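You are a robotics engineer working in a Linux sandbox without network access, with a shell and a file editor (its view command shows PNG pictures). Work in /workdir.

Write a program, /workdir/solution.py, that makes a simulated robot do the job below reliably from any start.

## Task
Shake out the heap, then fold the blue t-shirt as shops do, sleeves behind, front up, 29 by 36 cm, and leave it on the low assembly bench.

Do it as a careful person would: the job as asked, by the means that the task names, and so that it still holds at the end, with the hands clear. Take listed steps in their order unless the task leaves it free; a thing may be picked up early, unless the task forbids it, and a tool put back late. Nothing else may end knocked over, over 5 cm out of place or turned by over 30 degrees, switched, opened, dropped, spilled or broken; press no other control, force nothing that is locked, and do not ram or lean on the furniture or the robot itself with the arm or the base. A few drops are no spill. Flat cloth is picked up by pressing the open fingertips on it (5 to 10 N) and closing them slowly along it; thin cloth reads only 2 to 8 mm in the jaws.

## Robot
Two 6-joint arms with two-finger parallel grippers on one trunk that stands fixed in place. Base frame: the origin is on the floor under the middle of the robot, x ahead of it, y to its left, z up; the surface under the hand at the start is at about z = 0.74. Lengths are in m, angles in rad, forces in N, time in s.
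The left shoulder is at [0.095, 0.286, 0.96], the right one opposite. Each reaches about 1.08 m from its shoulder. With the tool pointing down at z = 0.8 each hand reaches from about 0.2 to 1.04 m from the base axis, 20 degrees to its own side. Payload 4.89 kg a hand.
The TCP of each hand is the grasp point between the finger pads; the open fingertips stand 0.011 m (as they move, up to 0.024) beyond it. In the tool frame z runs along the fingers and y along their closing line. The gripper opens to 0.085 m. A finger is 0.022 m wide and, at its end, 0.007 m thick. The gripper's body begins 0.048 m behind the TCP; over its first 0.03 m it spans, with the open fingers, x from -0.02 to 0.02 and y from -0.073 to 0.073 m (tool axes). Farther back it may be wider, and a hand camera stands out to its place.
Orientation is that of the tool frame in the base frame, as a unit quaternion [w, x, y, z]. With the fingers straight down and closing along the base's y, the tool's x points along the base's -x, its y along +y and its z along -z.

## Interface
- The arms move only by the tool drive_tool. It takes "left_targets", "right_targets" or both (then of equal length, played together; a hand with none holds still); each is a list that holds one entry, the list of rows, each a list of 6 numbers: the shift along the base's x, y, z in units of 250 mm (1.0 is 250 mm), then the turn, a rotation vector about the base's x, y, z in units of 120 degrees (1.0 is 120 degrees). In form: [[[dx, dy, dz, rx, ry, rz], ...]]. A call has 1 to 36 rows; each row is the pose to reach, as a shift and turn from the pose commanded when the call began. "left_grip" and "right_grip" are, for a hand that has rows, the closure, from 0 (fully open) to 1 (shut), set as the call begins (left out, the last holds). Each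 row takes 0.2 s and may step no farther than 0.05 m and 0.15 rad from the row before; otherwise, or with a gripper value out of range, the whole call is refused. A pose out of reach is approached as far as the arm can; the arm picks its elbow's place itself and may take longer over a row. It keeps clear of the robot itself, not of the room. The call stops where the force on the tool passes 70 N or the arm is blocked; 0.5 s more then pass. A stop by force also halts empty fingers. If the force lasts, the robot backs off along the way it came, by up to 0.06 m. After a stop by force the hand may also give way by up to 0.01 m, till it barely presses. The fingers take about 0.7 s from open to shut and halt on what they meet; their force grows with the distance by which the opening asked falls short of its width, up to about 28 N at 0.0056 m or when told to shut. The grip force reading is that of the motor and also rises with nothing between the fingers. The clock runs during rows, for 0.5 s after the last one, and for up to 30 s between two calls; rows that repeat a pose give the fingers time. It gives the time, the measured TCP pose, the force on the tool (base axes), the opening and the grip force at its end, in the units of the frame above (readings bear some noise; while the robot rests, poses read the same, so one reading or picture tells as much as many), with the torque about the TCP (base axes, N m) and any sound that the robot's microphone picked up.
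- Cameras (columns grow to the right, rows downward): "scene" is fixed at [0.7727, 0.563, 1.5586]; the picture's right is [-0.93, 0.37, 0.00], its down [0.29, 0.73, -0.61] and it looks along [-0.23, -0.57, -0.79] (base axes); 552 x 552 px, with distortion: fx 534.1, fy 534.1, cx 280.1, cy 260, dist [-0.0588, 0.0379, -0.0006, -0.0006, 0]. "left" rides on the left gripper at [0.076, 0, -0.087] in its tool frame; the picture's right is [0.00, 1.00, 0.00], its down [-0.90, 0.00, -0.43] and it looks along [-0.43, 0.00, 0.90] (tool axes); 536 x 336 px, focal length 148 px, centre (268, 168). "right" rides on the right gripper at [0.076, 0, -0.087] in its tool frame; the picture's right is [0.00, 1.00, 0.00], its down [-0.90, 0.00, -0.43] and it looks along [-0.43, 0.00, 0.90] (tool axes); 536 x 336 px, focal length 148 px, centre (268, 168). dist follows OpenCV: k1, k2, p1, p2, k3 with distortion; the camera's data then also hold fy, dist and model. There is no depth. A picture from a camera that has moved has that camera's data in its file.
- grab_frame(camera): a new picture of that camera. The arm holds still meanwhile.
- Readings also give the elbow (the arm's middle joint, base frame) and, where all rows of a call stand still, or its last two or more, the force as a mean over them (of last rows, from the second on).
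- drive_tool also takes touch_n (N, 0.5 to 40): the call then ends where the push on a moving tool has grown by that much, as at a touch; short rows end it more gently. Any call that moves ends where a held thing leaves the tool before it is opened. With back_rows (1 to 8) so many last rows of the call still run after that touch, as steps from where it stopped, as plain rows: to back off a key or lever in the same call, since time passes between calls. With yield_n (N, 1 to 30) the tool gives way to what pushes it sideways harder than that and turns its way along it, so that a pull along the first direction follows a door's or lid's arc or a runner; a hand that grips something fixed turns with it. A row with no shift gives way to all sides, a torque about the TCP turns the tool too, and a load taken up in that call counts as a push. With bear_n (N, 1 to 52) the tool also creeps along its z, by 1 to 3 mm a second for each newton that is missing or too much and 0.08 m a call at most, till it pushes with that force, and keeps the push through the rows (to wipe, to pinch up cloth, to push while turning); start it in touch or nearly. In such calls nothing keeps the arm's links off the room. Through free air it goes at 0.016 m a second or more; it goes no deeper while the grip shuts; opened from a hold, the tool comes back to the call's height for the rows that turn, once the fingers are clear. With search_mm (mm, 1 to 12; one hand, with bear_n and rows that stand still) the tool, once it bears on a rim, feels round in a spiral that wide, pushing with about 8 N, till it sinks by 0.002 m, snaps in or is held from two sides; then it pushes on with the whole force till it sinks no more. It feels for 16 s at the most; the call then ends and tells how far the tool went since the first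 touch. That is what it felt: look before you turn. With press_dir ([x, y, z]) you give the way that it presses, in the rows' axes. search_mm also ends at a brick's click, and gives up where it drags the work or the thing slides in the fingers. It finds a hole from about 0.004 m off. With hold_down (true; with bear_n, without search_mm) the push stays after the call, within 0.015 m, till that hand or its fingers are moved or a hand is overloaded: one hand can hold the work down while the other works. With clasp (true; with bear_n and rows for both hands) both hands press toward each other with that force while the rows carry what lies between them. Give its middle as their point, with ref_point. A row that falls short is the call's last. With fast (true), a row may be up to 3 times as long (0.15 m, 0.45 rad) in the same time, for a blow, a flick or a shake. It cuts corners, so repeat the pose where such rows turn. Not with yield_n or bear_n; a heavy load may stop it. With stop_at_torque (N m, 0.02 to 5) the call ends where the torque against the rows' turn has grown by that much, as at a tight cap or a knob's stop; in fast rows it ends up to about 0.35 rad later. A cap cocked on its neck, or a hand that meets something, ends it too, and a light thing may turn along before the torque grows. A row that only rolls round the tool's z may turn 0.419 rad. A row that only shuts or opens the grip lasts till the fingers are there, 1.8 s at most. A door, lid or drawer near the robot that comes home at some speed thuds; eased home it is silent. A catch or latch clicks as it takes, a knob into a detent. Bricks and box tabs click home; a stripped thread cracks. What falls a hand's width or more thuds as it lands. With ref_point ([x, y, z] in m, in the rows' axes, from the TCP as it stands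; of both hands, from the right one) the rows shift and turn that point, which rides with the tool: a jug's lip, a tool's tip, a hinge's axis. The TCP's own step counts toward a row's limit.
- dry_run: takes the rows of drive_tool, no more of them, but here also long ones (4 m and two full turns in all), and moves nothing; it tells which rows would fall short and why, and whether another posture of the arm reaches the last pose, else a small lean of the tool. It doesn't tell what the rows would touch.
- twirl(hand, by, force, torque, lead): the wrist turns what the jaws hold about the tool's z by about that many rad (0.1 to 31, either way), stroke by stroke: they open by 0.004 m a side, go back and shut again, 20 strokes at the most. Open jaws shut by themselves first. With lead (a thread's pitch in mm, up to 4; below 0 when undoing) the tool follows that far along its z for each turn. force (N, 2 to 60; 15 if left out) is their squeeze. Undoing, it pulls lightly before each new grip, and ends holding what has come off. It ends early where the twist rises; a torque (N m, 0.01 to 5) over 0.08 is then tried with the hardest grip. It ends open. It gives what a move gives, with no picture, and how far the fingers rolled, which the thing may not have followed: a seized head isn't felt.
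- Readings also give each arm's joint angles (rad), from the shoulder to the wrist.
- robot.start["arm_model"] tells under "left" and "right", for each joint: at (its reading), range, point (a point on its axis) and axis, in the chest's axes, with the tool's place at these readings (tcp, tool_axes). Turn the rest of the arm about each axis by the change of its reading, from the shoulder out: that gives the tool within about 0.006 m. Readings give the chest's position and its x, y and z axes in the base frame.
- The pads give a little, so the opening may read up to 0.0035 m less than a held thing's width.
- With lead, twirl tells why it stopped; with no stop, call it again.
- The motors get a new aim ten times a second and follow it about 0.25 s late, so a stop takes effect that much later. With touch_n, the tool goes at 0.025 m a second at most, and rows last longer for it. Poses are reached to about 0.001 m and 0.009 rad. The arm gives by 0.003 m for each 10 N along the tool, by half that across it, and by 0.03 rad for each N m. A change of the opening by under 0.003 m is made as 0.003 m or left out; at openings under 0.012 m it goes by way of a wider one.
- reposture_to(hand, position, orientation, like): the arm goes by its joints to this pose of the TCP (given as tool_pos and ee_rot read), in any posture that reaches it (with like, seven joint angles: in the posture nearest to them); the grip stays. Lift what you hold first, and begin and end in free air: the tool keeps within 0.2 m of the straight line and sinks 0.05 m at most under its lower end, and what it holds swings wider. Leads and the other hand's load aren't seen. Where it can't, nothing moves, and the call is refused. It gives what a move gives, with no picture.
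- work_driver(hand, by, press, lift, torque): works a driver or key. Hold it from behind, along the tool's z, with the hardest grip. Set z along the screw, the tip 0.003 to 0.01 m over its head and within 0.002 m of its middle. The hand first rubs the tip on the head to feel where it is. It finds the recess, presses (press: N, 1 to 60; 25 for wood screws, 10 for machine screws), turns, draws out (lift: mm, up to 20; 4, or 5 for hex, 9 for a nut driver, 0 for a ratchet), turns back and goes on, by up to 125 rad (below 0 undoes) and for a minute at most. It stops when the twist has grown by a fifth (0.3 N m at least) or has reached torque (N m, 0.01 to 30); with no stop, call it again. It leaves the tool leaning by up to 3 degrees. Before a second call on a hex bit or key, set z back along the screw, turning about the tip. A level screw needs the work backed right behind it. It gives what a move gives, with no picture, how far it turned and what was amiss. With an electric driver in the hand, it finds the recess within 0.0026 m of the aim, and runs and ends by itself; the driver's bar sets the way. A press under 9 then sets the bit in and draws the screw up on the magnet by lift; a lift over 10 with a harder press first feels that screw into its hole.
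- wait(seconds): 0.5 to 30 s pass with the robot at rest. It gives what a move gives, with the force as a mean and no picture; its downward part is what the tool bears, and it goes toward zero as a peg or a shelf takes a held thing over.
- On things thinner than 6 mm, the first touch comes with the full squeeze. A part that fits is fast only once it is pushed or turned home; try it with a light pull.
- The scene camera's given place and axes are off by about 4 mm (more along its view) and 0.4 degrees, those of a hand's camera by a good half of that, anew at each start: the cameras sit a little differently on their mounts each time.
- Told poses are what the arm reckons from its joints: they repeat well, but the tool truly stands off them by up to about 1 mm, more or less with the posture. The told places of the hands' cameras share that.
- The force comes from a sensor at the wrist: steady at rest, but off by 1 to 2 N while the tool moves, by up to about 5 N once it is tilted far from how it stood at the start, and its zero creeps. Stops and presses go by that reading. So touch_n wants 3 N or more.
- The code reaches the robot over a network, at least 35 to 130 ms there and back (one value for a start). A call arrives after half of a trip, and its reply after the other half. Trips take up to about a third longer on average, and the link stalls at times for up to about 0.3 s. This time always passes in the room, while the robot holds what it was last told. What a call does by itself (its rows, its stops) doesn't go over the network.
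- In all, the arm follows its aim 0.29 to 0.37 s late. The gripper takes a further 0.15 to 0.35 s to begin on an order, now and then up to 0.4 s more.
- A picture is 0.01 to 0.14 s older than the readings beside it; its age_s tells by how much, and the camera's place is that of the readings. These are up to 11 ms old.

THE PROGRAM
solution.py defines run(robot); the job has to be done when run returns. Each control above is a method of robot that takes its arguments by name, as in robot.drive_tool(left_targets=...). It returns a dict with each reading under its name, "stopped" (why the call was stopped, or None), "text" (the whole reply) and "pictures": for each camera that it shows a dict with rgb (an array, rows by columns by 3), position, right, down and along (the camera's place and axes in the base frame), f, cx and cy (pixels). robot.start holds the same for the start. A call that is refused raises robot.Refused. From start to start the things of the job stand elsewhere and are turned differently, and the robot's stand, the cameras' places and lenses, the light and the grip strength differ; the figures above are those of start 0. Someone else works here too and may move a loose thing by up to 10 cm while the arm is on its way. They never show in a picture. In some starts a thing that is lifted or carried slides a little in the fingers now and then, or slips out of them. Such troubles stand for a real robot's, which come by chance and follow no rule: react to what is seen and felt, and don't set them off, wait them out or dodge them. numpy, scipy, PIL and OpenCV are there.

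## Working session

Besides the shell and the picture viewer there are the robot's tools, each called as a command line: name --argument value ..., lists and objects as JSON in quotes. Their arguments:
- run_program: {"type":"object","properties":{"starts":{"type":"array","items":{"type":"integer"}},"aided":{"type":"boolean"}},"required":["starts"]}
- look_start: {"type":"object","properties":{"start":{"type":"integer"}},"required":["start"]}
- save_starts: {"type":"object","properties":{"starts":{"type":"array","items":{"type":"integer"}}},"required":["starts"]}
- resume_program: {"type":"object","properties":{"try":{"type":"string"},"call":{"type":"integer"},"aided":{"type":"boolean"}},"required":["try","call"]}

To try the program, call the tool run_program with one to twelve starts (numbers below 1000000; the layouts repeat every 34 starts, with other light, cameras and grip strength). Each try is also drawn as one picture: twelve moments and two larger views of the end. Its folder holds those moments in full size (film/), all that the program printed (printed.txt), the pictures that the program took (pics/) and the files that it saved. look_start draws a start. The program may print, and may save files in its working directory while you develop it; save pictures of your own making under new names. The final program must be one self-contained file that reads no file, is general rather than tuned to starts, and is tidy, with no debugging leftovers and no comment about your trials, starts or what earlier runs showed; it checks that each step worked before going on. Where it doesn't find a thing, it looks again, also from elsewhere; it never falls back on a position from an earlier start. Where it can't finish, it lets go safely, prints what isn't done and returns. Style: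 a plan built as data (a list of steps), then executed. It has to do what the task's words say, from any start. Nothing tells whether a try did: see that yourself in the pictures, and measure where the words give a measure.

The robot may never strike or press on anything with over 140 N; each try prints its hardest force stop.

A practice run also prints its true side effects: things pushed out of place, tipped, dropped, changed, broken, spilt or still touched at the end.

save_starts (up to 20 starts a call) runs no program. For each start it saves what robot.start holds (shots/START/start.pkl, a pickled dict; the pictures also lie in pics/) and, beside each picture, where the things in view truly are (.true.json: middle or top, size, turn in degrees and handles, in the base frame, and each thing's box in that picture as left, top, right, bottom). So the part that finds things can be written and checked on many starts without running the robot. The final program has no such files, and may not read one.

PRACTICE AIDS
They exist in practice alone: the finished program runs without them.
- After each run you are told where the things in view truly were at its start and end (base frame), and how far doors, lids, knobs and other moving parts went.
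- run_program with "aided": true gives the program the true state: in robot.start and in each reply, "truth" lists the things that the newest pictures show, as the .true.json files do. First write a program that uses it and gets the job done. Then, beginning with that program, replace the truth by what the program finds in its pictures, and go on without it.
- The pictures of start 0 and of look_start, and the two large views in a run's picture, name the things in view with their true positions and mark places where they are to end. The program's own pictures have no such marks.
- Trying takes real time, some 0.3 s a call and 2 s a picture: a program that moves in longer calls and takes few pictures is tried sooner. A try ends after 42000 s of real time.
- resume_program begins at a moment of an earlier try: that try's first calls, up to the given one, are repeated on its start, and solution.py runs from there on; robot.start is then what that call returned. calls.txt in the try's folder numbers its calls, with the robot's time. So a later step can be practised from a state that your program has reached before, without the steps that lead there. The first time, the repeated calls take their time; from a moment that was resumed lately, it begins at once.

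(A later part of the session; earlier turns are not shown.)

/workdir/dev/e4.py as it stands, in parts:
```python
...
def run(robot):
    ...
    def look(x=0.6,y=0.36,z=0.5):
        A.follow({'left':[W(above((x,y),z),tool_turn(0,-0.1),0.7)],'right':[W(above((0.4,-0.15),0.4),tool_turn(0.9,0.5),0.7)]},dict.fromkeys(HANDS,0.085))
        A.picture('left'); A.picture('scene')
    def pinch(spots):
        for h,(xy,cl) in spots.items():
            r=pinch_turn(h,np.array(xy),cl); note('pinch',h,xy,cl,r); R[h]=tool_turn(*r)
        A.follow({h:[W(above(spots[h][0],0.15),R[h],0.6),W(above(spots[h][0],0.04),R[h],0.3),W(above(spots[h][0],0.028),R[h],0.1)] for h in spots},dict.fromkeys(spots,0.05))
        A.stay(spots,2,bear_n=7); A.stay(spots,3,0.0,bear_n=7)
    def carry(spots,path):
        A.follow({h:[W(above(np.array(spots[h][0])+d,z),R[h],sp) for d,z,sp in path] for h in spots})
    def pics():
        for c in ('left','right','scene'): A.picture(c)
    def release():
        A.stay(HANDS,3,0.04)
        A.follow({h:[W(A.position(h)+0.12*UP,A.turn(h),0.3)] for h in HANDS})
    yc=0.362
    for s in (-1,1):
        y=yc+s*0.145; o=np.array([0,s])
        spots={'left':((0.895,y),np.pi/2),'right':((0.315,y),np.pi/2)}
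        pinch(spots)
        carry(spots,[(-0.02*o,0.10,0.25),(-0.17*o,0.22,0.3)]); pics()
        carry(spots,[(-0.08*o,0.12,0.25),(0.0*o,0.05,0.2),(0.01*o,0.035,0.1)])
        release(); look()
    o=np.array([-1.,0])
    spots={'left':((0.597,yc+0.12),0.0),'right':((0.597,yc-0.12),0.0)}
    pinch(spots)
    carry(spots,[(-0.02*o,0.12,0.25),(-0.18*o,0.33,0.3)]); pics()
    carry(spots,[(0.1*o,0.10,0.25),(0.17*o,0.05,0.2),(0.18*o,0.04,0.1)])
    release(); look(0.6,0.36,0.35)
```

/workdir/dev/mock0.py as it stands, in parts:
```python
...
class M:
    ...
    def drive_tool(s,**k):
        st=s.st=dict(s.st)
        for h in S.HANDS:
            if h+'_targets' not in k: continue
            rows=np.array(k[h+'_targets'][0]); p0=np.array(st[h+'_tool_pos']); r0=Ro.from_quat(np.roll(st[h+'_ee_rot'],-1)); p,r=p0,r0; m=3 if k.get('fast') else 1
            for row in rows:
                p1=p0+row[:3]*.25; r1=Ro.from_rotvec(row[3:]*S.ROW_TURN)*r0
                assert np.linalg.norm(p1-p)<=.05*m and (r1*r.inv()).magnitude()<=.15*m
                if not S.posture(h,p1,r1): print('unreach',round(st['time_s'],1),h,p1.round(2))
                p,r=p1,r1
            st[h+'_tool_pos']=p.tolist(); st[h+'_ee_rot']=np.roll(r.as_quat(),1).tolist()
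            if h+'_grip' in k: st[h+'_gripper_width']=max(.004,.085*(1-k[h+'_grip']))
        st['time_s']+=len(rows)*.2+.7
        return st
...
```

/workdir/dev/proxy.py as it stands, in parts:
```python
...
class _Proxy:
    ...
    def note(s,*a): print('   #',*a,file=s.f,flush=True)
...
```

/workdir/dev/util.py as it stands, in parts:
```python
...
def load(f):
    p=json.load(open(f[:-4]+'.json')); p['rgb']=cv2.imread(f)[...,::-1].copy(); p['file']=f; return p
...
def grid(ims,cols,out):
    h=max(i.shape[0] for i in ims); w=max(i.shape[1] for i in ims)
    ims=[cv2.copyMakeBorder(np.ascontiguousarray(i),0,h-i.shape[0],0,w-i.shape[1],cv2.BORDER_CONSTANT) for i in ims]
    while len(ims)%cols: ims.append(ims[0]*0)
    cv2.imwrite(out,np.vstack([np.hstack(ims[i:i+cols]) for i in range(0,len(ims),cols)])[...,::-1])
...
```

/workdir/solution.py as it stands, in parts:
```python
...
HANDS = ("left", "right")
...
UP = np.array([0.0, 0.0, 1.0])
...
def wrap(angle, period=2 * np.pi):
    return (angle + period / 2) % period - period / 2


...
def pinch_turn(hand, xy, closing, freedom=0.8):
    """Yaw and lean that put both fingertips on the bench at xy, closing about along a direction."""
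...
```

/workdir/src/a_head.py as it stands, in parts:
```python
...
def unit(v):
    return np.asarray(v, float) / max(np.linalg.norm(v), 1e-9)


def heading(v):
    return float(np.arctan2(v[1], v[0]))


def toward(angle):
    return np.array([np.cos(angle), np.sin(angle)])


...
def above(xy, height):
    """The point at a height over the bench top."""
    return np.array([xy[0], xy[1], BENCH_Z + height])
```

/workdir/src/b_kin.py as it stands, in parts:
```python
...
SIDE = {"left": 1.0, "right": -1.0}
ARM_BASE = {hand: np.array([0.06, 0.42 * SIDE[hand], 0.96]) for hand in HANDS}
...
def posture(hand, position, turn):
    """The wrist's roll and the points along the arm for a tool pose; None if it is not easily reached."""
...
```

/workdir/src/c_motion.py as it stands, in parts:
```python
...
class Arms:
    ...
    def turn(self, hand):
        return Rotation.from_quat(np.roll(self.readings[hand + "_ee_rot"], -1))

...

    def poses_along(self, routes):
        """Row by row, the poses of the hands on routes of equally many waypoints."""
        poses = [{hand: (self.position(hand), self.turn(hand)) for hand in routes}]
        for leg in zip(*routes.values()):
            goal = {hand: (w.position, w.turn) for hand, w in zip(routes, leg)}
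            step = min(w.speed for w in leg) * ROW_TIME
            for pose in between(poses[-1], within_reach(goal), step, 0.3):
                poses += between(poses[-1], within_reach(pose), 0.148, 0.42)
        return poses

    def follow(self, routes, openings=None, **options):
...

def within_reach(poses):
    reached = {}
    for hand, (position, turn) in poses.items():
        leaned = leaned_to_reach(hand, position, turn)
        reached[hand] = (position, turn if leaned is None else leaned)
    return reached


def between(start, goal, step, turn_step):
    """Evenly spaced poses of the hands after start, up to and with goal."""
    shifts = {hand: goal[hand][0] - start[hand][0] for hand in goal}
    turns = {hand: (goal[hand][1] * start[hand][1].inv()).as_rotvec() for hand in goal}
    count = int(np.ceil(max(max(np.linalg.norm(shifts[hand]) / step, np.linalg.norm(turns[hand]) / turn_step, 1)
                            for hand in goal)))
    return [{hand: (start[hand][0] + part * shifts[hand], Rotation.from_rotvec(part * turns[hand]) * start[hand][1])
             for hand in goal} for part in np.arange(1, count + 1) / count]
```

```bash
cd /workdir; cat > dev/fitcol.py <<'E'
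import sys,pickle,re,numpy as np; sys.path.insert(0,'.'); import solution as S
from scipy.spatial.transform import Rotation as Ro
from scipy import optimize
D=[d for s in (0,1,3,4) for d in pickle.load(open(f'runs/007_start{s}/dry.pkl','rb'))]
def segs(h,p,r):
    c=S.posture(h,p,r)
    if c is None: return None
    c=c[1]; x,y,z=r.as_matrix().T
    a=S.unit(c[1]-c[0])
    return np.array([[c[0]-[0,0,.1],c[0]+[0,0,.02]],[c[0]+.04*a,c[1]+.02*a],[c[1],c[2]],[c[2]+.01*a,c[3]],[c[3],c[4]],[c[4],c[5]],[c[5]-0.1*(c[6]-c[5]),c[6]],[c[6]-.02*z,c[6]+.08*z],[p-.14*z,p-.05*z],[p-.087*z+.076*x]*2,[p-.06*z-.05*y,p-.06*z+.05*y]])
names='base sh upper elbow fore w1 w2 w3 grip cam fing'.split()
t=np.linspace(0,1,14)[:,None]
X=[];Y=[];SH=[];keep=[];body=[]
for d in D:
    L=segs('left',d[1],Ro.from_quat(d[2])); R=segs('right',d[3],Ro.from_quat(d[4]))
    if "body" in d[5]: body.append(d)
    if d[0]==2 or 'body' in d[5]: continue
    if 'row 1' in d[5] or 'row 2' in d[5]: continue
    l=L[:,None,0]*(1-t)+L[:,None,1]*t; r=R[:,None,0]*(1-t)+R[:,None,1]*t
    X.append(np.linalg.norm(l[:,None,:,None]-r[None,:,None,:],axis=-1).min((2,3))); Y.append('other arm' in d[5]); keep.append(d)
X=np.array(X);Y=np.array(Y); print(len(Y),Y.sum())
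def m(r): return (X-r[:,None]-r[None]).min((1,2))
r0=np.array([.06,.06,.05,.055,.038,.04,.04,.04,.04,.02,.02])
for mg in (0,0.01,0.02,0.03,0.04): print(mg,((m(r0)<mg)&~Y).sum(),((m(r0)>=mg)&Y).sum())
f=lambda r:np.logaddexp(0,np.where(Y,1,-1)*m(r)/0.005).clip(0,6).sum()+200*((r-r0-0.01)**2).sum()
r=optimize.minimize(f,r0+.01,method='Powell').x; print(dict(zip(names,r.round(3))))
M=m(r)
for mg in (0,0.005,0.01,0.02,0.03): print(mg,((M<mg)&~Y).sum(),((M>=mg)&Y).sum())
for k in np.where((M>0.01)&Y)[0][:25]:
    i,j=np.unravel_index((X[k]-r[:,None]-r[None]).argmin(),X[k].shape); print(round(M[k],3),names[i],names[j],keep[k][0],keep[k][1].round(2),keep[k][3].round(2),re.findall('short by [^;]*',keep[k][5]))
import collections
print(collections.Counter(tuple(names[q] for q in np.unravel_index((X[k]-r[:,None]-r[None]).argmin(),X[k].shape)) for k in np.where(Y)[0]))
for d in body[:40]:
    z=Ro.from_quat(d[2]).as_matrix()[:,2]; zr=Ro.from_quat(d[4]).as_matrix()[:,2]
    print(d[0],d[5][:34],d[1].round(2),z.round(1),d[3].round(2),zr.round(1),re.findall('short by [^;]*',d[5])[-1])
E
python3 dev/fitcol.py
```

```text
1811 522
0 14 238
0.01 54 152
0.02 132 94
0.03 231 57
0.04 362 22
{'base': np.float64(0.07), 'sh': np.float64(0.091), 'upper': np.float64(0.055), 'elbow': np.float64(0.107), 'fore': np.float64(0.05), 'w1': np.float64(0.041), 'w2': np.float64(0.041), 'w3': np.float64(0.041), 'grip': np.float64(0.047), 'cam': np.float64(-0.02), 'fing': np.float64(0.02)}
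0 44 52
0.005 86 22
0.01 144 10
0.02 303 2
0.03 465 0
0.015 sh grip 1 [0.47 0.46 0.96] [0.26 0.32 0.96] ['short by 0.044 m and 0.0 rad']
0.01 elbow w3 0 [0.82 0.4  0.93] [0.33 0.25 0.93] ['short by 0.006 m and 0.0 rad']
0.015 upper grip 0 [0.92 0.48 0.94] [0.3  0.27 0.94] ['short by 0.009 m and 0.0 rad']
0.021 upper fing 0 [0.93 0.55 0.98] [0.27 0.45 0.98] ['short by 0.081 m and 0.0 rad']
0.016 upper fing 0 [0.96 0.48 0.92] [0.28 0.3  0.92] ['short by 0.006 m and 0.0 rad']
0.012 upper w3 1 [0.54 0.44 0.93] [0.31 0.35 0.93] ['short by 0.097 m and 0.0 rad']
0.011 sh w2 0 [0.81 0.47 0.78] [0.41 0.47 0.78] ['short by 0.186 m and 0.0 rad']
0.022 sh grip 1 [0.58 0.47 1.02] [0.24 0.2  1.02] ['short by 0.014 m and 0.0 rad']
0.012 sh fing 1 [0.52 0.56 0.98] [0.32 0.31 0.98] ['short by 0.077 m and 0.0 rad']
0.013 sh grip 0 [0.83 0.49 0.91] [0.3  0.38 0.91] ['short by 0.036 m and 0.0 rad']
Counter({('elbow', 'w3'): 207, ('upper', 'w3'): 127, ('upper', 'grip'): 39, ('sh', 'w3'): 28, ('sh', 'w2'): 27, ('elbow', 'w2'): 17, ('upper', 'w2'): 16, ('w2', 'w3'): 15, ('upper', 'fing'): 14, ('sh', 'grip'): 9, ('elbow', 'grip'): 7, ('sh', 'fing'): 4, ('w2', 'grip'): 3, ('upper', 'fore'): 2, ('w3', 'w2'): 1, ('upper', 'w1'): 1, ('w1', 'w3'): 1, ('w3', 'w3'): 1, ('elbow', 'fing'): 1, ('w2', 'w2'): 1, ('elbow', 'fore'): 1})
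2 left hand would fall short: row 1, [0.25 0.3  0.87] [ 0.2  0.1 -1. ] [ 0.45 -0.25  1.09] [ 0.1  0.1 -1. ] short by 0.015 m and 0.017 rad
2 left hand would fall short: row 1, [0.3  0.52 0.79] [ 0.1  0.1 -1. ] [ 0.45 -0.25  1.09] [ 0.1  0.1 -1. ] short by 0.041 m and 0.07 rad
0 right hand would fall short: row 2 [0.83 0.68 0.77] [ 0.5  0.1 -0.8] [0.35 0.44 0.77] [ 0.8  0.2 -0.5] short by 0.046 m and 0.087 rad
0 right hand would fall short: row 2 [0.89 0.28 0.97] [ 0. -0. -1.] [0.31 0.25 0.97] [ 0.3  0.9 -0.3] short by 0.035 m and 0.175 rad
0 right hand would fall short: row 2 [0.98 0.54 0.77] [ 0.3 -0.1 -1. ] [0.31 0.38 0.77] [ 0.6  0.5 -0.6] short by 0.027 m and 0.052 rad
0 right hand would fall short: row 2 [0.82 0.56 0.84] [ 0.1 -0.  -1. ] [0.35 0.37 0.84] [ 0.8  0.6 -0.3] short by 0.038 m and 0.105 rad
0 right hand would fall short: row 2 [0.88 0.08 0.8 ] [ 0.2  0.1 -1. ] [0.28 0.08 0.8 ] [ 0.   0.2 -1. ] short by 0.011 m and 0.0 rad
1 right hand would fall short: row 2 [0.5  0.21 0.82] [ 0.4  0.  -0.9] [0.22 0.19 0.82] [ 0.4  0.2 -0.9] short by 0.055 m and 0.122 rad
1 right hand would fall short: row 2 [0.57 0.29 0.77] [-0.1  0.1 -1. ] [0.19 0.29 0.77] [ 0.1  0.2 -1. ] short by 0.057 m and 0.157 rad
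2 left hand would fall short: row 1, [0.27 0.46 0.86] [ 0.  0. -1.] [ 0.45 -0.25  1.09] [ 0.1  0.1 -1. ] short by 0.006 m and 0.035 rad
1 right hand would fall short: row 2 [0.48 0.16 0.87] [-0.1  0.1 -1. ] [0.36 0.07 0.87] [ 0.3  0.4 -0.9] short by 0.011 m and 0.017 rad
0 right hand would fall short: row 2 [0.84 0.69 0.79] [ 0.5  0.1 -0.9] [0.32 0.49 0.79] [ 0.9  0.1 -0.5] short by 0.011 m and 0.017 rad
0 right hand would fall short: row 2 [0.85 0.29 0.93] [ 0.5  0.  -0.9] [0.29 0.23 0.93] [ 0.5  0.7 -0.4] short by 0.087 m and 0.297 rad
0 right hand would fall short: row 2 [0.82 0.43 0.77] [ 0.3  0.  -1. ] [0.38 0.27 0.77] [ 0.8  0.5 -0.3] short by 0.075 m and 0.209 rad
0 right hand would fall short: row 2 [0.86 0.45 0.8 ] [ 0.2  0.1 -1. ] [0.33 0.33 0.8 ] [ 0.9  0.  -0.4] short by 0.047 m and 0.157 rad
0 right hand would fall short: row 2 [0.99 0.36 0.9 ] [ 0.2 -0.1 -1. ] [0.28 0.22 0.9 ] [ 0.8  0.6 -0.3] short by 0.127 m and 0.646 rad
0 right hand would fall short: row 2 [0.82 0.31 0.87] [ 0.1 -0.  -1. ] [0.31 0.2  0.87] [ 0.6  0.5 -0.6] short by 0.068 m and 0.157 rad
2 left hand would fall short: row 1, [0.25 0.44 0.8 ] [-0.2 -0.1 -1. ] [ 0.45 -0.25  1.09] [ 0.1  0.1 -1. ] short by 0.017 m and 0.035 rad
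0 right hand would fall short: row 2 [0.95 0.57 0.84] [ 0.5 -0.1 -0.8] [0.33 0.38 0.84] [ 0.7  0.6 -0.3] short by 0.045 m and 0.122 rad
2 left hand would fall short: row 1, [0.28 0.42 0.77] [-0.2 -0.  -1. ] [ 0.45 -0.25  1.09] [ 0.1  0.1 -1. ] short by 0.017 m and 0.0 rad
2 left hand would fall short: row 1, [0.24 0.4  0.89] [-0.2 -0.2 -1. ] [ 0.45 -0.25  1.09] [ 0.1  0.1 -1. ] short by 0.01 m and 0.017 rad
2 left hand would fall short: row 1, [0.29 0.34 0.83] [ 0.1 -0.  -1. ] [ 0.45 -0.25  1.09] [ 0.1  0.1 -1. ] short by 0.033 m and 0.052 rad
0 right hand would fall short: row 2 [0.81 0.52 0.82] [ 0.3  0.1 -0.9] [0.37 0.49 0.82] [ 0.8  0.5 -0.4] short by 0.022 m and 0.035 rad
0 right hand would fall short: row 2 [0.82 0.67 0.8 ] [ 0.1 -0.  -1. ] [0.32 0.43 0.8 ] [ 0.4  0.8 -0.5] short by 0.011 m and 0.017 rad
2 left hand would fall short: row 1, [0.25 0.35 0.82] [-0.  0. -1.] [ 0.45 -0.25  1.09] [ 0.1  0.1 -1. ] short by 0.037 m and 0.087 rad
0 right hand would fall short: row 2 [0.8  0.47 0.77] [ 0.1  0.  -1. ] [0.35 0.26 0.77] [ 0.8  0.5 -0.4] short by 0.057 m and 0.209 rad
2 left hand would fall short: row 1, [0.28 0.22 0.77] [ 0.1 -0.1 -1. ] [ 0.45 -0.25  1.09] [ 0.1  0.1 -1. ] short by 0.026 m and 0.017 rad
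0 right hand would fall short: row 2 [0.89 0.7  0.79] [ 0.1  0.  -1. ] [0.37 0.47 0.79] [ 0.8  0.4 -0.4] short by 0.064 m and 0.244 rad
2 left hand would fall short: row 1, [0.27 0.24 0.77] [-0.1 -0.3 -0.9] [ 0.45 -0.25  1.09] [ 0.1  0.1 -1. ] short by 0.02 m and 0.017 rad
0 right hand would fall short: row 2 [0.94 0.62 0.81] [ 0.2  0.  -1. ] [0.44 0.45 0.81] [ 0.9  0.3 -0.3] short by 0.056 m and 0.14 rad
1 right hand would fall short: row 2 [0.56 0.19 0.8 ] [ 0.1  0.2 -1. ] [0.21 0.19 0.8 ] [ 0.4  0.2 -0.9] short by 0.07 m and 0.052 rad
2 left hand would fall short: row 1, [0.26 0.54 0.77] [-0.   0.3 -1. ] [ 0.45 -0.25  1.09] [ 0.1  0.1 -1. ] short by 0.06 m and 0.175 rad
0 right hand would fall short: row 2 [0.88 0.39 0.85] [ 0.4  0.1 -0.9] [0.44 0.26 0.85] [ 1.   0.1 -0.3] short by 0.025 m and 0.157 rad
0 right hand would fall short: row 2 [0.87 0.29 0.78] [ 0.5  0.  -0.9] [0.32 0.28 0.78] [ 0.6  0.5 -0.6] short by 0.018 m and 0.035 rad
2 left hand would fall short: row 1, [0.29 0.54 0.77] [-0.  -0.1 -1. ] [ 0.45 -0.25  1.09] [ 0.1  0.1 -1. ] short by 0.003 m and 0.0 rad
2 left hand would fall short: row 1, [0.26 0.25 0.8 ] [-0.  -0.5 -0.9] [ 0.45 -0.25  1.09] [ 0.1  0.1 -1. ] short by 0.04 m and 0.052 rad
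0 right hand would fall short: row 2 [0.96 0.42 0.77] [ 0.2 -0.1 -1. ] [0.42 0.33 0.77] [ 0.8  0.5 -0.3] short by 0.045 m and 0.192 rad
0 right hand would fall short: row 2 [0.93 0.09 0.93] [ 0.2  0.  -1. ] [0.32 0.06 0.93] [ 0.6  0.1 -0.8] short by 0.011 m and 0.035 rad
2 left hand would fall short: row 1, [0.33 0.47 0.81] [ 0.1  0.1 -1. ] [ 0.45 -0.25  1.09] [ 0.1  0.1 -1. ] short by 0.013 m and 0.052 rad
0 right hand would fall short: row 2 [0.86 0.4  0.81] [ 0.5 -0.2 -0.9] [0.34 0.32 0.81] [ 0.9  0.2 -0.3] short by 0.054 m and 0.157 rad
```

```bash
cd /workdir; cat > dev/fitbody.py <<'E'
import sys,pickle,re,numpy as np,cv2; sys.path.insert(0,'.'); import solution as S
from scipy.spatial.transform import Rotation as Ro
D=[d for s in (0,1,3,4) for d in pickle.load(open(f'runs/007_start{s}/dry.pkl','rb'))]
im=np.full((900,1500,3),255,np.uint8)
for d in D:
    if d[0]==2:
        r=Ro.from_quat(d[2]); z=r.as_matrix()[:,2]; w=d[1]-0.2422*z; bad='body' in d[5]
        rho=np.linalg.norm((w-S.ARM_BASE['left'])[:2]); c=S.posture('left',d[1],r)
        cv2.circle(im,(int(rho*1500),int((d[1][0]-.2)*4000)),3,(0,0,255) if bad else (0,160,0),-1 if c else 1)
    elif 'other arm' not in d[5]:
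        r=Ro.from_quat(d[4]); p=d[3]+[0,-.3,0]; z=r.as_matrix()[:,2]; w=p-0.2422*z; bad='body' in d[5] and 'row 2' in d[5]
        rho=np.linalg.norm((w-S.ARM_BASE['right'])[:2])
        cv2.circle(im,(800+int(w[0]*1500),int((w[2]-.7)*1400)),3,(0,0,255) if bad else (0,160,0),-1)
for k in range(0,9): cv2.line(im,(k*75,0),(k*75,900),(200,200,200)); cv2.putText(im,str(k*5),(k*75,890),0,.4,(0,0,0)); cv2.line(im,(800+k*75,0),(800+k*75,900),(200,200,200)); cv2.putText(im,str(k*5),(800+k*75,890),0,.4,(0,0,0))
cv2.imwrite('v/a.png',im)
E
python3 dev/fitbody.py
```

```text
(no output)
```

View /workdir/v/a.png

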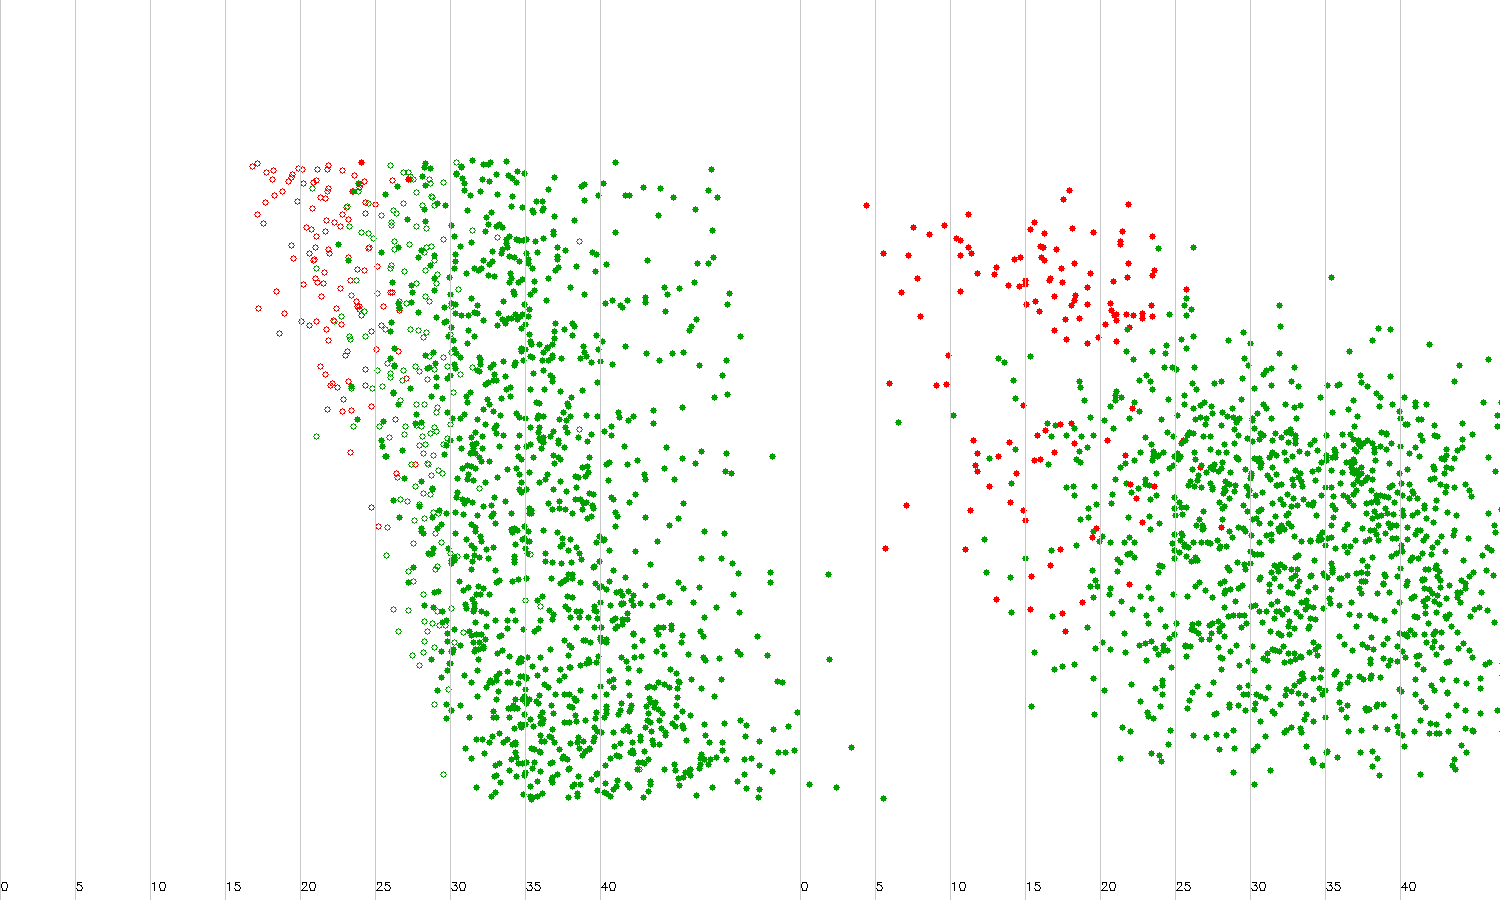

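```bash
cd /workdir; cat > dev/feas.py <<'E'
import sys,json,numpy as np; sys.path.insert(0,'.'); import solution as S
from scipy.spatial.transform import Rotation as Ro
def layouts():
    out=[]
    for s in range(34):
        T={t['name']:t for f in ('left','right','scene') for t in json.load(open(f'/workdir/shots/{s}/pics/000_{f}.true.json'))['things']}
        b=T['low assembly bench']['top']; t=T['white laundry tote']; a=np.radians(t['yaw'])
        e,f=S.toward(a),S.toward(a+np.pi/2); C=np.array([t['centre'][:2]+i*.145*e+j*.106*f for i in np.linspace(-1,1,7) for j in np.linspace(-1,1,5)])
        out.append(dict(s=s,x0=b[0]-.4,yb=b[1]+.45,tote=C,ya=C[:,1].max()))
    return out
def nrm(v): return v/np.linalg.norm(v,axis=-1,keepdims=True)
def chains(hand,p,Z):
    m=np.array([1,S.SIDE[hand],1.]); z=Z*m; tcp=(p-S.ARM_BASE[hand])*m; w=tcp-.2422*z
    rad=np.hypot(w[:,0],w[:,1]); pan=np.arctan2(w[:,1],w[:,0])+np.arcsin(np.minimum(.1335/rad,1))
    ah=np.c_[np.cos(pan),np.sin(pan),0*pan]; sd=np.c_[-np.sin(pan),np.cos(pan),0*pan]
    link=nrm((z*ah).sum(1)[:,None]*S.UP-z[:,2:]*ah); fe=w-.0999*link+.1335*sd; span=np.linalg.norm(fe,axis=1)
    ok=(rad>.27)&(w[:,0]+.06>.25)&(abs((z*sd).sum(1))<.92)&(span>.19)&(span<.803)
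    sl=np.arctan2(fe[:,2],(fe*ah).sum(1))+np.arccos(np.clip((.425**2+span**2-.3922**2)/(.85*span),-1,1))
    el=.425*(np.cos(sl)[:,None]*ah+np.sin(sl)[:,None]*S.UP); o=.1335*sd
    P=[-.04*sd,-1.15*o]+[t*el-o for t in np.linspace(.15,.9,6)]+[el-1.07*o,el]+[el+(fe-el)*t for t in (.25,.5,.75,1)]+[fe-o/2,w-.0999*link,w+.02*z,w+.08*z,tcp-.12*z,tcp-.06*z]
    return ok,np.stack(P,1)*m+S.ARM_BASE[hand]
RAD=np.array([.09,.09]+[.057]*6+[.107,.107]+[.05]*4+[.041,.041,.045,.041,.047,.05])
def cands(maxlean,step=0.1):
    g=np.array([(a,b) for a in np.arange(-1.5,1.51,step) for b in np.arange(-1.5,1.51,step) if np.hypot(a,b)<=maxlean+1e-6]); l=np.hypot(*g.T); o=np.argsort(l); g,l=g[o],l[o]
    return l,np.c_[g*np.sinc(l/np.pi)[:,None],-np.cos(l)]
lR,ZR=cands(1.5); lL,ZL=cands(0.6,0.15)
def solve(pl,pr,mg=0.02):
    okl,cl=chains('left',pl,ZL); okr,cr=chains('right',pr,ZR)
    if not okl.any() or not okr.any(): return 9,9,None
    best=(9,9,None)
    for i in np.where(okl)[0][:25]:
        c=(np.linalg.norm(cl[i][None,:,None]-cr[okr][:,None],axis=-1)-RAD[:,None]-RAD).min((1,2)); k=np.where(c>mg)[0]
        if len(k):
            j=np.where(okr)[0][k[0]]
            if lR[j]+.5*lL[i]<best[1]+.5*best[0]: best=(lL[i],lR[j],ZR[j])
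    return best
if __name__=='__main__':
  for th in map(float,sys.argv[2:]):
    hx=float(sys.argv[1]); print('theta',th); a=np.radians(th); e=S.toward(a); n=S.toward(a+np.pi/2)
    for L in layouts():
        if L['s'] not in (0,2,5,9,10,12,13,20,24,25,26,27,29,30,32): continue
        x0=L['x0']; yc=L['ya']+.34
        near=np.array([x0+hx+.03,yc-.145]); far=near+[.585,0]
        r=[solve(S.above(far,.025),S.above(near,.025))]
        off=(L['tote']@n).max()+.04     # right fold line
        hemx=x0+hx+.29*np.sin(a); H=np.array([hemx,(off-hemx*n[0])/n[1]])
        near=H+.03*e; far=near+.585*e
        for d,z in ((.2,.22),(0,.03),(.29,.025),(.12,.2)): r.append(solve(S.above(far+d*n,z),S.above(near+d*n,z)))
        m=H+.32*e
        for d,z in ((0,.025),(.15,.33)): r.append(solve(S.above(m+.265*n+d*e,z),S.above(m+.025*n+d*e,z)))
        print(L['s'],' '.join('%.1f/%.1f%s'%(q[0],q[1],'@%4d'%np.degrees(S.heading(q[2])) if q[1]>0 and q[2] is not None else '     ') for q in r))
E
echo "pinch1 top1 lay1 pinch2 top2 pinch3 top3"; python3 dev/feas.py 0.04 0 15 30
```

```text
pinch1 top1 lay1 pinch2 top2 pinch3 top3
theta 0.0
0 0.0/0.0@  45 0.3/0.1@  45 0.3/0.0@  45 0.2/0.0@  45 0.3/0.0@  45 0.0/0.0@  45 0.0/0.0@  45
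2 0.1/0.0@  45 0.2/0.5@  89 0.0/0.0@  45 0.0/0.3@ 134 0.0/0.3@  71 0.0/0.0@  45 0.0/0.1@   0
5 0.1/0.0@  45 0.3/0.4@  89 0.1/0.0@  45 0.0/0.3@ 134 0.0/0.3@  45 0.0/0.0@  45 0.0/0.1@   0
9 0.3/0.0@  45 0.3/0.3@  45 0.4/0.0@  45 0.3/0.0@  45 0.3/0.1@  89 0.0/0.0@  45 0.0/0.1@   0
10 0.1/0.1@ 134 0.2/0.8@ 113 0.0/0.0@  45 0.0/0.4@ 116 0.2/0.5@  89 0.0/0.0@  45 0.0/0.3@  18
12 0.3/0.0@  45 0.4/0.5@  89 0.0/0.0@  45 0.0/0.4@ 146 0.5/0.2@  63 0.0/0.0@  45 0.0/0.1@  45
13 0.0/0.0@  45 0.0/0.4@  75 0.1/0.0@  45 0.2/0.1@ 179 0.2/0.1@  45 0.0/0.0@  45 0.0/0.0@  45
20 0.4/0.2@  63 0.5/0.7@  63 0.4/0.1@  45 0.5/0.3@  89 0.5/0.4@  75 0.0/0.0@  45 0.0/0.4@  45
24 0.3/0.0@  45 0.3/0.6@  89 0.0/0.0@  45 0.0/0.4@ 123 0.3/0.3@  71 0.0/0.0@  45 0.0/0.2@  26
25 0.3/0.0@  45 0.4/0.5@ 101 0.0/0.0@  45 0.0/0.4@ 146 0.5/0.2@  63 0.0/0.0@  45 0.0/0.2@   0
26 0.4/0.0@  45 0.4/0.6@  80 0.3/0.0@  45 0.1/0.3@ 108 0.5/0.4@  56 0.0/0.0@  45 0.0/0.4@  33
27 0.1/0.1@ 179 0.3/0.6@  99 0.0/0.0@  45 0.1/0.3@ 108 0.2/0.4@  75 0.0/0.0@  45 0.0/0.2@  26
29 0.4/0.3@  71 0.5/0.8@  89 0.5/0.1@  45 0.4/0.4@  89 0.4/0.6@  71 0.0/0.0@  45 0.0/0.6@  18
30 0.0/0.3@ 134 0.3/0.8@ 113 0.1/0.0@  45 0.1/0.4@ 134 0.2/0.6@  99 0.0/0.0@  45 0.0/0.4@  45
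32 0.3/0.0@  45 0.5/0.1@  89 0.5/0.0@  45 0.2/0.0@  45 0.4/0.0@  45 0.0/0.0@  45 0.0/0.0@  45
theta 15.0
0 0.0/0.0@  45 0.0/0.0@  45 0.2/0.0@  45 0.0/0.0@  45 0.1/0.0@  45 0.0/0.0@  45 0.0/0.2@   0
2 0.1/0.0@  45 0.2/0.1@  45 0.1/0.0@  45 0.0/0.1@ 134 0.2/0.0@  45 0.0/0.0@  45 0.0/0.4@  14
5 0.1/0.0@  45 0.2/0.2@  89 0.1/0.0@  45 0.1/0.1@ 179 0.0/0.1@  89 0.0/0.0@  45 0.0/0.4@  45
9 0.3/0.0@  45 0.1/0.0@  45 0.5/0.0@  45 0.0/0.0@  45 0.3/0.0@  45 0.0/0.0@  45 0.0/0.3@  45
10 0.1/0.1@ 134 0.2/0.4@ 104 0.0/0.0@  45 0.0/0.3@ 134 0.2/0.2@  89 0.0/0.0@  45 0.0/0.6@  38
12 0.3/0.0@  45 0.1/0.4@  89 0.0/0.0@  45 0.0/0.3@ 134 0.2/0.1@  45 0.0/0.0@  45 0.0/0.6@  30
13 0.0/0.0@  45 0.2/0.0@  45 0.2/0.0@  45 0.0/0.0@  45 0.0/0.0@  45 0.0/0.0@  45 0.0/0.2@  26
20 0.4/0.2@  63 0.5/0.2@  89 0.5/0.0@  45 0.4/0.0@  45 0.5/0.0@  45 0.0/0.0@  45 0.0/0.8@  45
24 0.3/0.0@  45 0.3/0.0@  45 0.1/0.0@  45 0.0/0.1@ 134 0.2/0.0@  45 0.0/0.0@  45 0.0/0.4@  33
25 0.3/0.0@  45 0.2/0.4@  89 0.0/0.0@  45 0.0/0.3@ 134 0.2/0.1@  45 0.0/0.0@  45 0.0/0.6@  38
26 0.4/0.0@  45 0.2/0.2@  63 0.3/0.0@  45 0.3/0.0@  45 0.3/0.0@  45 0.0/0.0@  45 0.0/0.6@  45
27 0.1/0.1@ 179 0.1/0.3@  71 0.0/0.0@  45 0.0/0.2@ 153 0.2/0.1@  89 0.0/0.0@  45 0.0/0.5@  36
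29 0.4/0.3@  71 0.5/0.3@  45 0.4/0.0@  45 0.5/0.0@  45 0.4/0.1@  45 0.0/0.0@  45 0.0/0.9@  40
30 0.0/0.3@ 134 0.3/0.4@  89 0.0/0.0@  45 0.1/0.3@ 134 0.2/0.2@  63 0.0/0.0@  45 0.0/0.7@  45
32 0.3/0.0@  45 0.1/0.0@  45 9.0/9.0      0.0/0.0@  45 0.3/0.0@  45 0.0/0.0@  45 0.0/0.2@   0
theta 30.0
0 0.0/0.0@  45 0.0/0.0@  45 0.1/0.0@  45 0.0/0.0@  45 0.0/0.0@  45 0.0/0.0@  45 0.0/0.4@  26
2 0.1/0.0@  45 0.2/0.0@  45 0.0/0.0@  45 0.0/0.1@ 179 0.0/0.0@  45 0.0/0.0@  45 0.0/0.9@  49
5 0.1/0.0@  45 0.2/0.0@  45 0.0/0.0@  45 0.0/0.1@ 179 0.0/0.0@  45 0.0/0.0@  45 0.0/1.0@  45
9 0.3/0.0@  45 0.0/0.0@  45 0.3/0.0@  45 0.0/0.0@  45 0.1/0.0@  45 0.0/0.0@  45 0.0/0.6@  45
10 0.1/0.1@ 134 0.3/0.0@  45 0.0/0.0@  45 0.0/0.1@ 134 0.0/0.0@  45 0.0/0.1@   0 0.0/1.2@  41
12 0.3/0.0@  45 0.2/0.2@ 116 0.0/0.0@  45 0.0/0.2@ 153 0.0/0.1@  89 0.0/0.2@  26 9.0/9.0     
13 0.0/0.0@  45 0.0/0.0@  45 0.1/0.0@  45 0.0/0.0@  45 0.0/0.0@  45 0.0/0.0@  45 0.0/0.4@  45
20 0.4/0.2@  63 0.3/0.0@  45 0.4/0.0@  45 0.0/0.0@  45 0.3/0.0@  45 0.0/0.3@  45 9.0/9.0     
24 0.3/0.0@  45 0.0/0.0@  45 0.0/0.0@  45 0.0/0.0@  45 0.0/0.0@  45 0.0/0.0@  45 0.0/0.6@  38
25 0.3/0.0@  45 0.0/0.3@  89 0.0/0.0@  45 0.0/0.3@ 134 0.0/0.1@  89 0.0/0.2@  26 9.0/9.0     
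26 0.4/0.0@  45 0.2/0.0@  45 0.1/0.0@  45 0.0/0.0@  45 0.1/0.0@  45 0.0/0.1@   0 9.0/9.0     
27 0.1/0.1@ 179 0.0/0.1@  89 0.0/0.0@  45 0.0/0.1@ 134 0.0/0.0@  45 0.0/0.1@   0 0.0/1.1@  48
29 0.4/0.3@  71 0.2/0.1@  89 0.4/0.0@  45 0.1/0.0@  45 0.3/0.0@  45 0.0/0.4@  45 9.0/9.0     
30 0.0/0.3@ 134 0.0/0.1@  89 0.0/0.0@  45 0.0/0.1@ 134 0.0/0.0@  45 0.0/0.1@   0 0.0/1.1@  48
32 0.3/0.0@  45 0.0/0.0@  45 0.4/0.0@  45 0.0/0.0@  45 0.1/0.0@  45 0.0/0.0@  45 0.0/0.4@  33
```

```bash
cd /workdir; cp -r src src_old; cat > src/b_kin.py <<'E'
# ---------------------------------------------------------------- arm geometry

SIDE = {"left": 1.0, "right": -1.0}
ARM_BASE = {hand: np.array([0.06, 0.42 * SIDE[hand], 0.96]) for hand in HANDS}
UPPER_ARM, FOREARM, WRIST_OFFSET, WRIST_LINK, TOOL_LENGTH = 0.425, 0.3922, 0.1335, 0.0999, 0.2422
ARM_RADII = np.array([0.09] * 2 + [0.057] * 6 + [0.107] * 2 + [0.05] * 4 + [0.043] * 4 + [0.05] * 2)
ARM_CLEARANCE = 0.025
FINGERS_DOWN = Rotation.from_matrix(np.diag([-1.0, 1.0, -1.0]))
LEANS = np.array([(a, b, 0.0) for a in range(-15, 16) for b in range(-15, 16) if np.hypot(a, b) <= 15]) * 0.08


def tool_turn(yaw=0.0, lean=0.0):
    """Fingers down and closing across the direction yaw, their tips swung toward it by lean."""
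    return Rotation.from_euler("ZY", np.stack(np.broadcast_arrays(yaw, np.negative(lean)), -1)) * FINGERS_DOWN


def yaw_of(turn):
    return heading(turn.apply([0.0, 1.0, 0.0])) - np.pi / 2


def outward(hand, position):
    return heading(position[:2] - ARM_BASE[hand][:2])


def postures(hand, position, turns):
    """For each turn of the tool at a position: whether it is reached with ease, and spheres that cover the arm."""
    def dot(a, b):
        return np.sum(a * b, axis=-1, keepdims=True)

    mirror = np.array([1.0, SIDE[hand], 1.0])
    axes = turns.as_matrix().reshape(-1, 3, 3)
    tool_x, tool_z = axes[:, :, 0] * mirror, axes[:, :, 2] * mirror
    tcp = (position - ARM_BASE[hand]) * mirror
    wrist = tcp - TOOL_LENGTH * tool_z
    radius = np.hypot(wrist[:, :1], wrist[:, 1:2])
    pan = np.arctan2(wrist[:, 1:2], wrist[:, :1]) + np.arcsin(np.minimum(WRIST_OFFSET / radius, 1.0))
    ahead = np.hstack([np.cos(pan), np.sin(pan), 0 * pan])
    aside = np.cross(UP, ahead)
    link = dot(tool_z, ahead) * UP - tool_z[:, 2:] * ahead
    link /= np.sqrt(dot(link, link)) + 1e-9
    offset = WRIST_OFFSET * aside
    forearm_end = wrist - WRIST_LINK * link + offset
    span = np.sqrt(dot(forearm_end, forearm_end))
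    roll = np.arctan2(dot(link, np.cross(tool_x, tool_z)), -dot(link, tool_x))
    bend = np.arccos(np.clip((UPPER_ARM ** 2 + span ** 2 - FOREARM ** 2) / (2 * UPPER_ARM * span), -1, 1))
    slope = np.arctan2(forearm_end[:, 2:], dot(forearm_end, ahead)) + bend
    elbow = UPPER_ARM * (np.cos(slope) * ahead + np.sin(slope) * UP)
    reached = ((radius > 0.27) & (wrist[:, :1] > 0.19) & (np.abs(dot(tool_z, aside)) < 0.92)
               & (span > 0.19) & (span < 0.803) & (np.abs(roll) < 2.9))
    spheres = ([-0.3 * offset, -1.15 * offset] + [part * elbow - offset for part in np.linspace(0.15, 0.9, 6)]
               + [elbow - 1.07 * offset] + [elbow + part * (forearm_end - elbow) for part in np.linspace(0, 1, 5)]
               + [forearm_end - offset / 2, forearm_end - offset]
               + [wrist + along * tool_z for along in (0.02, 0.08, 0.12, 0.18)])
    return reached[:, 0], np.stack(spheres, axis=1) * mirror + ARM_BASE[hand]


def cheapest_turns(options):
    """Of each hand's (position, turns, costs), the pair that is reached and keeps the arms apart, or None."""
    usable = []
    for hand in HANDS:
        position, turns, costs = options[hand]
        reached, spheres = postures(hand, position, turns)
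        order = np.argsort(costs)
        order = order[reached[order] | (len(costs) == 1)]
        usable.append((order, costs[order], spheres[order]))
    (left, left_costs, left_spheres), (right, right_costs, right_spheres) = usable
    limits = (ARM_RADII[:, None] + ARM_RADII + ARM_CLEARANCE) ** 2
    best, least = None, np.inf
    for index, cost, spheres in zip(left, left_costs, left_spheres):
        others = right_spheres[:np.searchsorted(right_costs, least - cost)]
        if not len(others):
            break
        gaps = np.sum(others ** 2, axis=2, keepdims=True) + np.sum(spheres ** 2, axis=1) - 2 * others @ spheres.T
        clear = np.flatnonzero(np.all(gaps > limits, axis=(1, 2)))
        if len(clear):
            best, least = (index, right[clear[0]]), cost + right_costs[clear[0]]
    return best and {hand: options[hand][1][index] for hand, index in zip(HANDS, best)}


def fixed_option(position, turn):
    return position, Rotation.concatenate([turn]), np.zeros(1)


def lean_options(position, turn):
    return position, Rotation.from_rotvec(LEANS) * turn, np.sum(LEANS ** 2, axis=1)


def pinch_options(hand, xy, closing):
    """Turns that put both fingertips on the bench at xy, the cheapest upright and closing along a direction."""
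    off, lean = (grid.ravel() for grid in np.meshgrid(np.arange(24) * np.pi / 12, np.arange(-6, 8) * 0.1))
    yaw = closing + np.pi / 2 + off
    costs = 0.25 * wrap(off, np.pi) ** 2 + lean ** 2 + 0.03 * wrap(yaw - outward(hand, xy)) ** 2
    return above(xy, 0.02), tool_turn(yaw, lean), costs


E
python3 - <<'E'
s=open('/workdir/src/c_motion.py').read()
s=s.replace('''            for pose in between(poses[-1], within_reach(goal), step, 0.3):
                poses += between(poses[-1], within_reach(pose), 0.148, 0.42)
        return poses
''','''            for pose in between(poses[-1], self.leaned(goal), step, 0.3):
                poses += between(poses[-1], self.leaned(pose), 0.148, 0.42)
        return poses
''')
s=s.replace('''    def poses_along(self, routes):''','''    def choose(self, options):
        """The cheapest turns for the hands that have options, while any other hand stays where it is."""
        return cheapest_turns({hand: options.get(hand) or fixed_option(self.position(hand), self.turn(hand))
                               for hand in HANDS})

    def leaned(self, poses):
        """The poses, with the tools leaning as far as reach and the room between the arms demand."""
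        turns = self.choose({hand: lean_options(*pose) for hand, pose in poses.items()})
        return {hand: (position, turns[hand] if turns else turn) for hand, (position, turn) in poses.items()}

    def poses_along(self, routes):''')
a=s.index('def within_reach'); b=s.index('def between')
s=s[:a]+s[b:]
open('/workdir/src/c_motion.py','w').write(s)
s=open('/workdir/dev/mock0.py').read()
s=s.replace("                if not S.posture(h,p1,r1): print('unreach',round(st['time_s'],1),h,p1.round(2))\n","                PP.setdefault(h,[]).append((p1,r1))\n")
s=s.replace("        st=s.st=dict(s.st)\n","        st=s.st=dict(s.st); PP={}\n")
s=s.replace("        st['time_s']+=","""        for i in range(len(rows)):
            q={h:PP[h][i] if h in PP else (np.array(st[h+'_tool_pos']),Ro.from_quat(np.roll(st[h+'_ee_rot'],-1))) for h in S.HANDS}
            o={h:S.postures(h,*q[h]) for h in S.HANDS}
            c=(np.linalg.norm(o['left'][1][0][:,None]-o['right'][1][0],axis=-1)-S.ARM_RADII[:,None]-S.ARM_RADII).min()
            if c<0.015 or not all(v[0][0] for v in o.values()): print('bad',round(st['time_s'],1),i,round(c,3),[(q[h][0].round(2),o[h][0][0]) for h in q])
        if os.environ.get('V'): print(round(st['time_s'],1),{h:' '.join('%.1f'%np.arccos(-r.as_matrix()[2,2].clip(-1,1)) for p,r in v) for h,v in PP.items()})
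        st['time_s']+=""")
open('/workdir/dev/mock0.py','w').write(s)
s=open('/workdir/dev/e4.py').read()
s=s.replace('''        for h,(xy,cl) in spots.items():
            r=pinch_turn(h,np.array(xy),cl); note('pinch',h,xy,cl,r); R[h]=tool_turn(*r)
''','''        R.update(A.choose({h:pinch_options(h,np.array(xy),cl) for h,(xy,cl) in spots.items()}))
        note('pinch',{h:(spots[h][0],round(yaw_of(R[h]),2),round(np.arccos(-R[h].as_matrix()[2,2].clip(-1,1)),2)) for h in spots})
''')
a=s.index('    yc=0.362')
s=s[:a]+'''    yc=0.362
    for s in (-1,1):
        y=yc+s*0.145; o=np.array([0,s]); drag=0.145 if s<0 else 0.0
        spots={'left':((0.895,y),np.pi/2),'right':((0.315,y),np.pi/2)}
        pinch(spots)
        carry(spots,[(-0.02*o,0.10,0.25),((-0.07 if s<0 else -0.17)*o,0.24 if s<0 else 0.21,0.3)]); pics()
        carry(spots,[((drag-0.09)*o,0.12,0.25),((drag-0.005)*o,0.05,0.2),((drag+0.005)*o,0.035,0.1)])
        release(); look(0.6,0.25); yc-=drag
    o=np.array([-1.,0])
    spots={'left':((0.597,yc+0.12),0.0),'right':((0.597,yc-0.12),0.0)}
    pinch(spots)
    carry(spots,[(-0.02*o,0.12,0.25),(-0.18*o,0.33,0.3)]); pics()
    carry(spots,[(0.1*o,0.10,0.25),(0.17*o,0.05,0.2),(0.18*o,0.04,0.1)])
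    release(); look(0.6,0.25,0.35)
'''
open('/workdir/dev/e4.py','w').write(s)
E
cat src/*.py dev/e4.py dev/proxy.py > solution.py; V=1 python3 dev/mock0.py 13; grep '#' /tmp/log.txt
```

```text
0.0 {'left': '0.1 0.1 0.2 0.2 0.2 0.1 0.1', 'right': '0.1 0.1 0.2 0.2 0.2 0.1 0.1'}
2.1 {'left': '0.1 0.1', 'right': '0.1 0.1'}
3.2 {'left': '0.1 0.1 0.1', 'right': '0.1 0.1 0.1'}
4.5 {'left': '0.1 0.2 0.3 0.3 0.4', 'right': '0.2 0.2 0.5 0.6 0.7'}
6.2 {'left': '0.4 0.3 0.3 0.2 0.2 0.1 0.1 0.1', 'right': '0.6 0.5 0.3 0.2 0.1 0.1 0.1 0.1'}
8.5 {'left': '0.1 0.1 0.1', 'right': '0.1 0.1 0.1'}
9.8 {'left': '0.1 0.1', 'right': '0.2 0.2'}
10.9 {'left': '0.1 0.0 0.1 0.1', 'right': '0.2 0.3 0.4 0.5'}
12.4 {'left': '0.0 0.0 0.1 0.1 0.2 0.3 0.2 0.1 0.1', 'right': '0.5 0.5 0.5 0.5 0.5 0.5 0.4 0.3 0.3'}
14.9 {'left': '0.1 0.1', 'right': '0.3 0.3'}
16.0 {'left': '0.1 0.1 0.1', 'right': '0.3 0.3 0.3'}
17.3 {'left': '0.1 0.2 0.2 0.2 0.3 0.3', 'right': '0.3 0.3 0.4 0.5 0.5 0.5'}
19.2 {'left': '0.3 0.3 0.3 0.2 0.2 0.1 0.1', 'right': '0.5 0.5 0.3 0.3 0.3 0.3 0.3'}
21.3 {'left': '0.1 0.1 0.1', 'right': '0.3 0.3 0.3'}
22.6 {'left': '0.2 0.3', 'right': '0.5 0.6'}
23.7 {'left': '0.2 0.1 0.1 0.0 0.0 0.1', 'right': '0.6 0.6 0.6 0.5 0.5 0.5'}
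25.6 {'left': '0.1 0.1 0.0 0.0 0.0 0.0 0.0 0.0', 'right': '0.4 0.3 0.2 0.1 0.0 0.0 0.0 0.0'}
27.9 {'left': '0.0 0.0', 'right': '0.0 0.0'}
29.0 {'left': '0.0 0.0 0.0', 'right': '0.0 0.0 0.0'}
30.3 {'left': '0.0 0.0 0.0 0.0 0.0 0.0 0.0', 'right': '0.0 0.0 0.0 0.1 0.1 0.2 0.2'}
32.4 {'left': '0.0 0.0 0.0 0.0 0.0 0.0 0.0 0.0 0.0 0.0 0.0 0.0', 'right': '0.2 0.2 0.1 0.1 0.1 0.1 0.0 0.0 0.0 0.0 0.0 0.0'}
35.5 {'left': '0.0 0.0 0.0', 'right': '0.0 0.0 0.0'}
36.8 {'left': '0.0 0.0', 'right': '0.0 0.0'}
37.9 {'left': '0.0 0.0 0.1 0.1 0.1', 'right': '0.1 0.2 0.3 0.4 0.5'}
13 39.60000000000001 0.735558271408081
   # pinch {'left': ((0.895, 0.217), -0.0, np.float64(0.1)), 'right': ((0.315, 0.217), -0.0, np.float64(0.1))}
   # pinch {'left': ((0.895, 0.362), -0.0, np.float64(0.1)), 'right': ((0.315, 0.362), -3.67, np.float64(0.3))}
   # pinch {'left': ((0.597, 0.33699999999999997), -1.31, np.float64(0.0)), 'right': ((0.597, 0.097), 1.57, np.float64(0.0))}
```

```bash
cd /workdir; sed -i 's/+ 0.03 \* wrap(yaw - outward/+ 0.012 * wrap(yaw - outward/' src/b_kin.py; cat src/*.py dev/e4.py dev/proxy.py > solution.py; python3 dev/mock0.py 13; grep '#' /tmp/log.txt
```

```text
13 40.0 0.6234688758850098
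   # pinch {'left': ((0.895, 0.217), -0.0, np.float64(0.1)), 'right': ((0.315, 0.217), -0.0, np.float64(0.1))}
   # pinch {'left': ((0.895, 0.362), -0.0, np.float64(0.1)), 'right': ((0.315, 0.362), -3.67, np.float64(0.3))}
   # pinch {'left': ((0.597, 0.33699999999999997), -1.57, np.float64(0.0)), 'right': ((0.597, 0.097), 1.57, np.float64(0.0))}
```

resume_program --try "005_start13" --call 65 --aided true

```text
start 13: the program ran to its end; ended at 160 s after 39 calls; force stops 0; side effects: none; picture: runs/008_start13/film.png
truly, at the start (base frame, m): low assembly bench top [0.635, 0.33, 0.74], turned -90.0 degrees; blue work t-shirt middle [0.492, 0.247, 0.785], its own corners (two of the hem, then the upper outer ends) [[0.363, 0.247, 0.746], [0.501, 0.271, 0.742], [0.39, 0.125, 0.741], [0.414, 0.311, 0.741]], the middle of its top edge [0.622, 0.219, 0.745], 13% lying open; white laundry tote middle [0.731, -0.172, 0.777], turned 172.0 degrees; red plug middle [0.524, 0.788, 0.747], turned -90.0 degrees; red plug middle [0.524, 0.812, 0.747], turned -90.0 degrees; red lead middle [0.681, 0.8, 0.743]; yellow plug middle [0.524, 0.835, 0.747], turned -90.0 degrees; yellow plug middle [0.524, 0.859, 0.747], turned -90.0 degrees
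truly, at the end (base frame, m): blue work t-shirt middle [0.592, 0.338, 0.762], its own corners (two of the hem, then the upper outer ends) [[0.591, 0.481, 0.742], [0.674, 0.259, 0.747], [0.658, 0.195, 0.741], [0.667, 0.494, 0.741]], the middle of its top edge [0.706, 0.378, 0.746], 25% lying open
```

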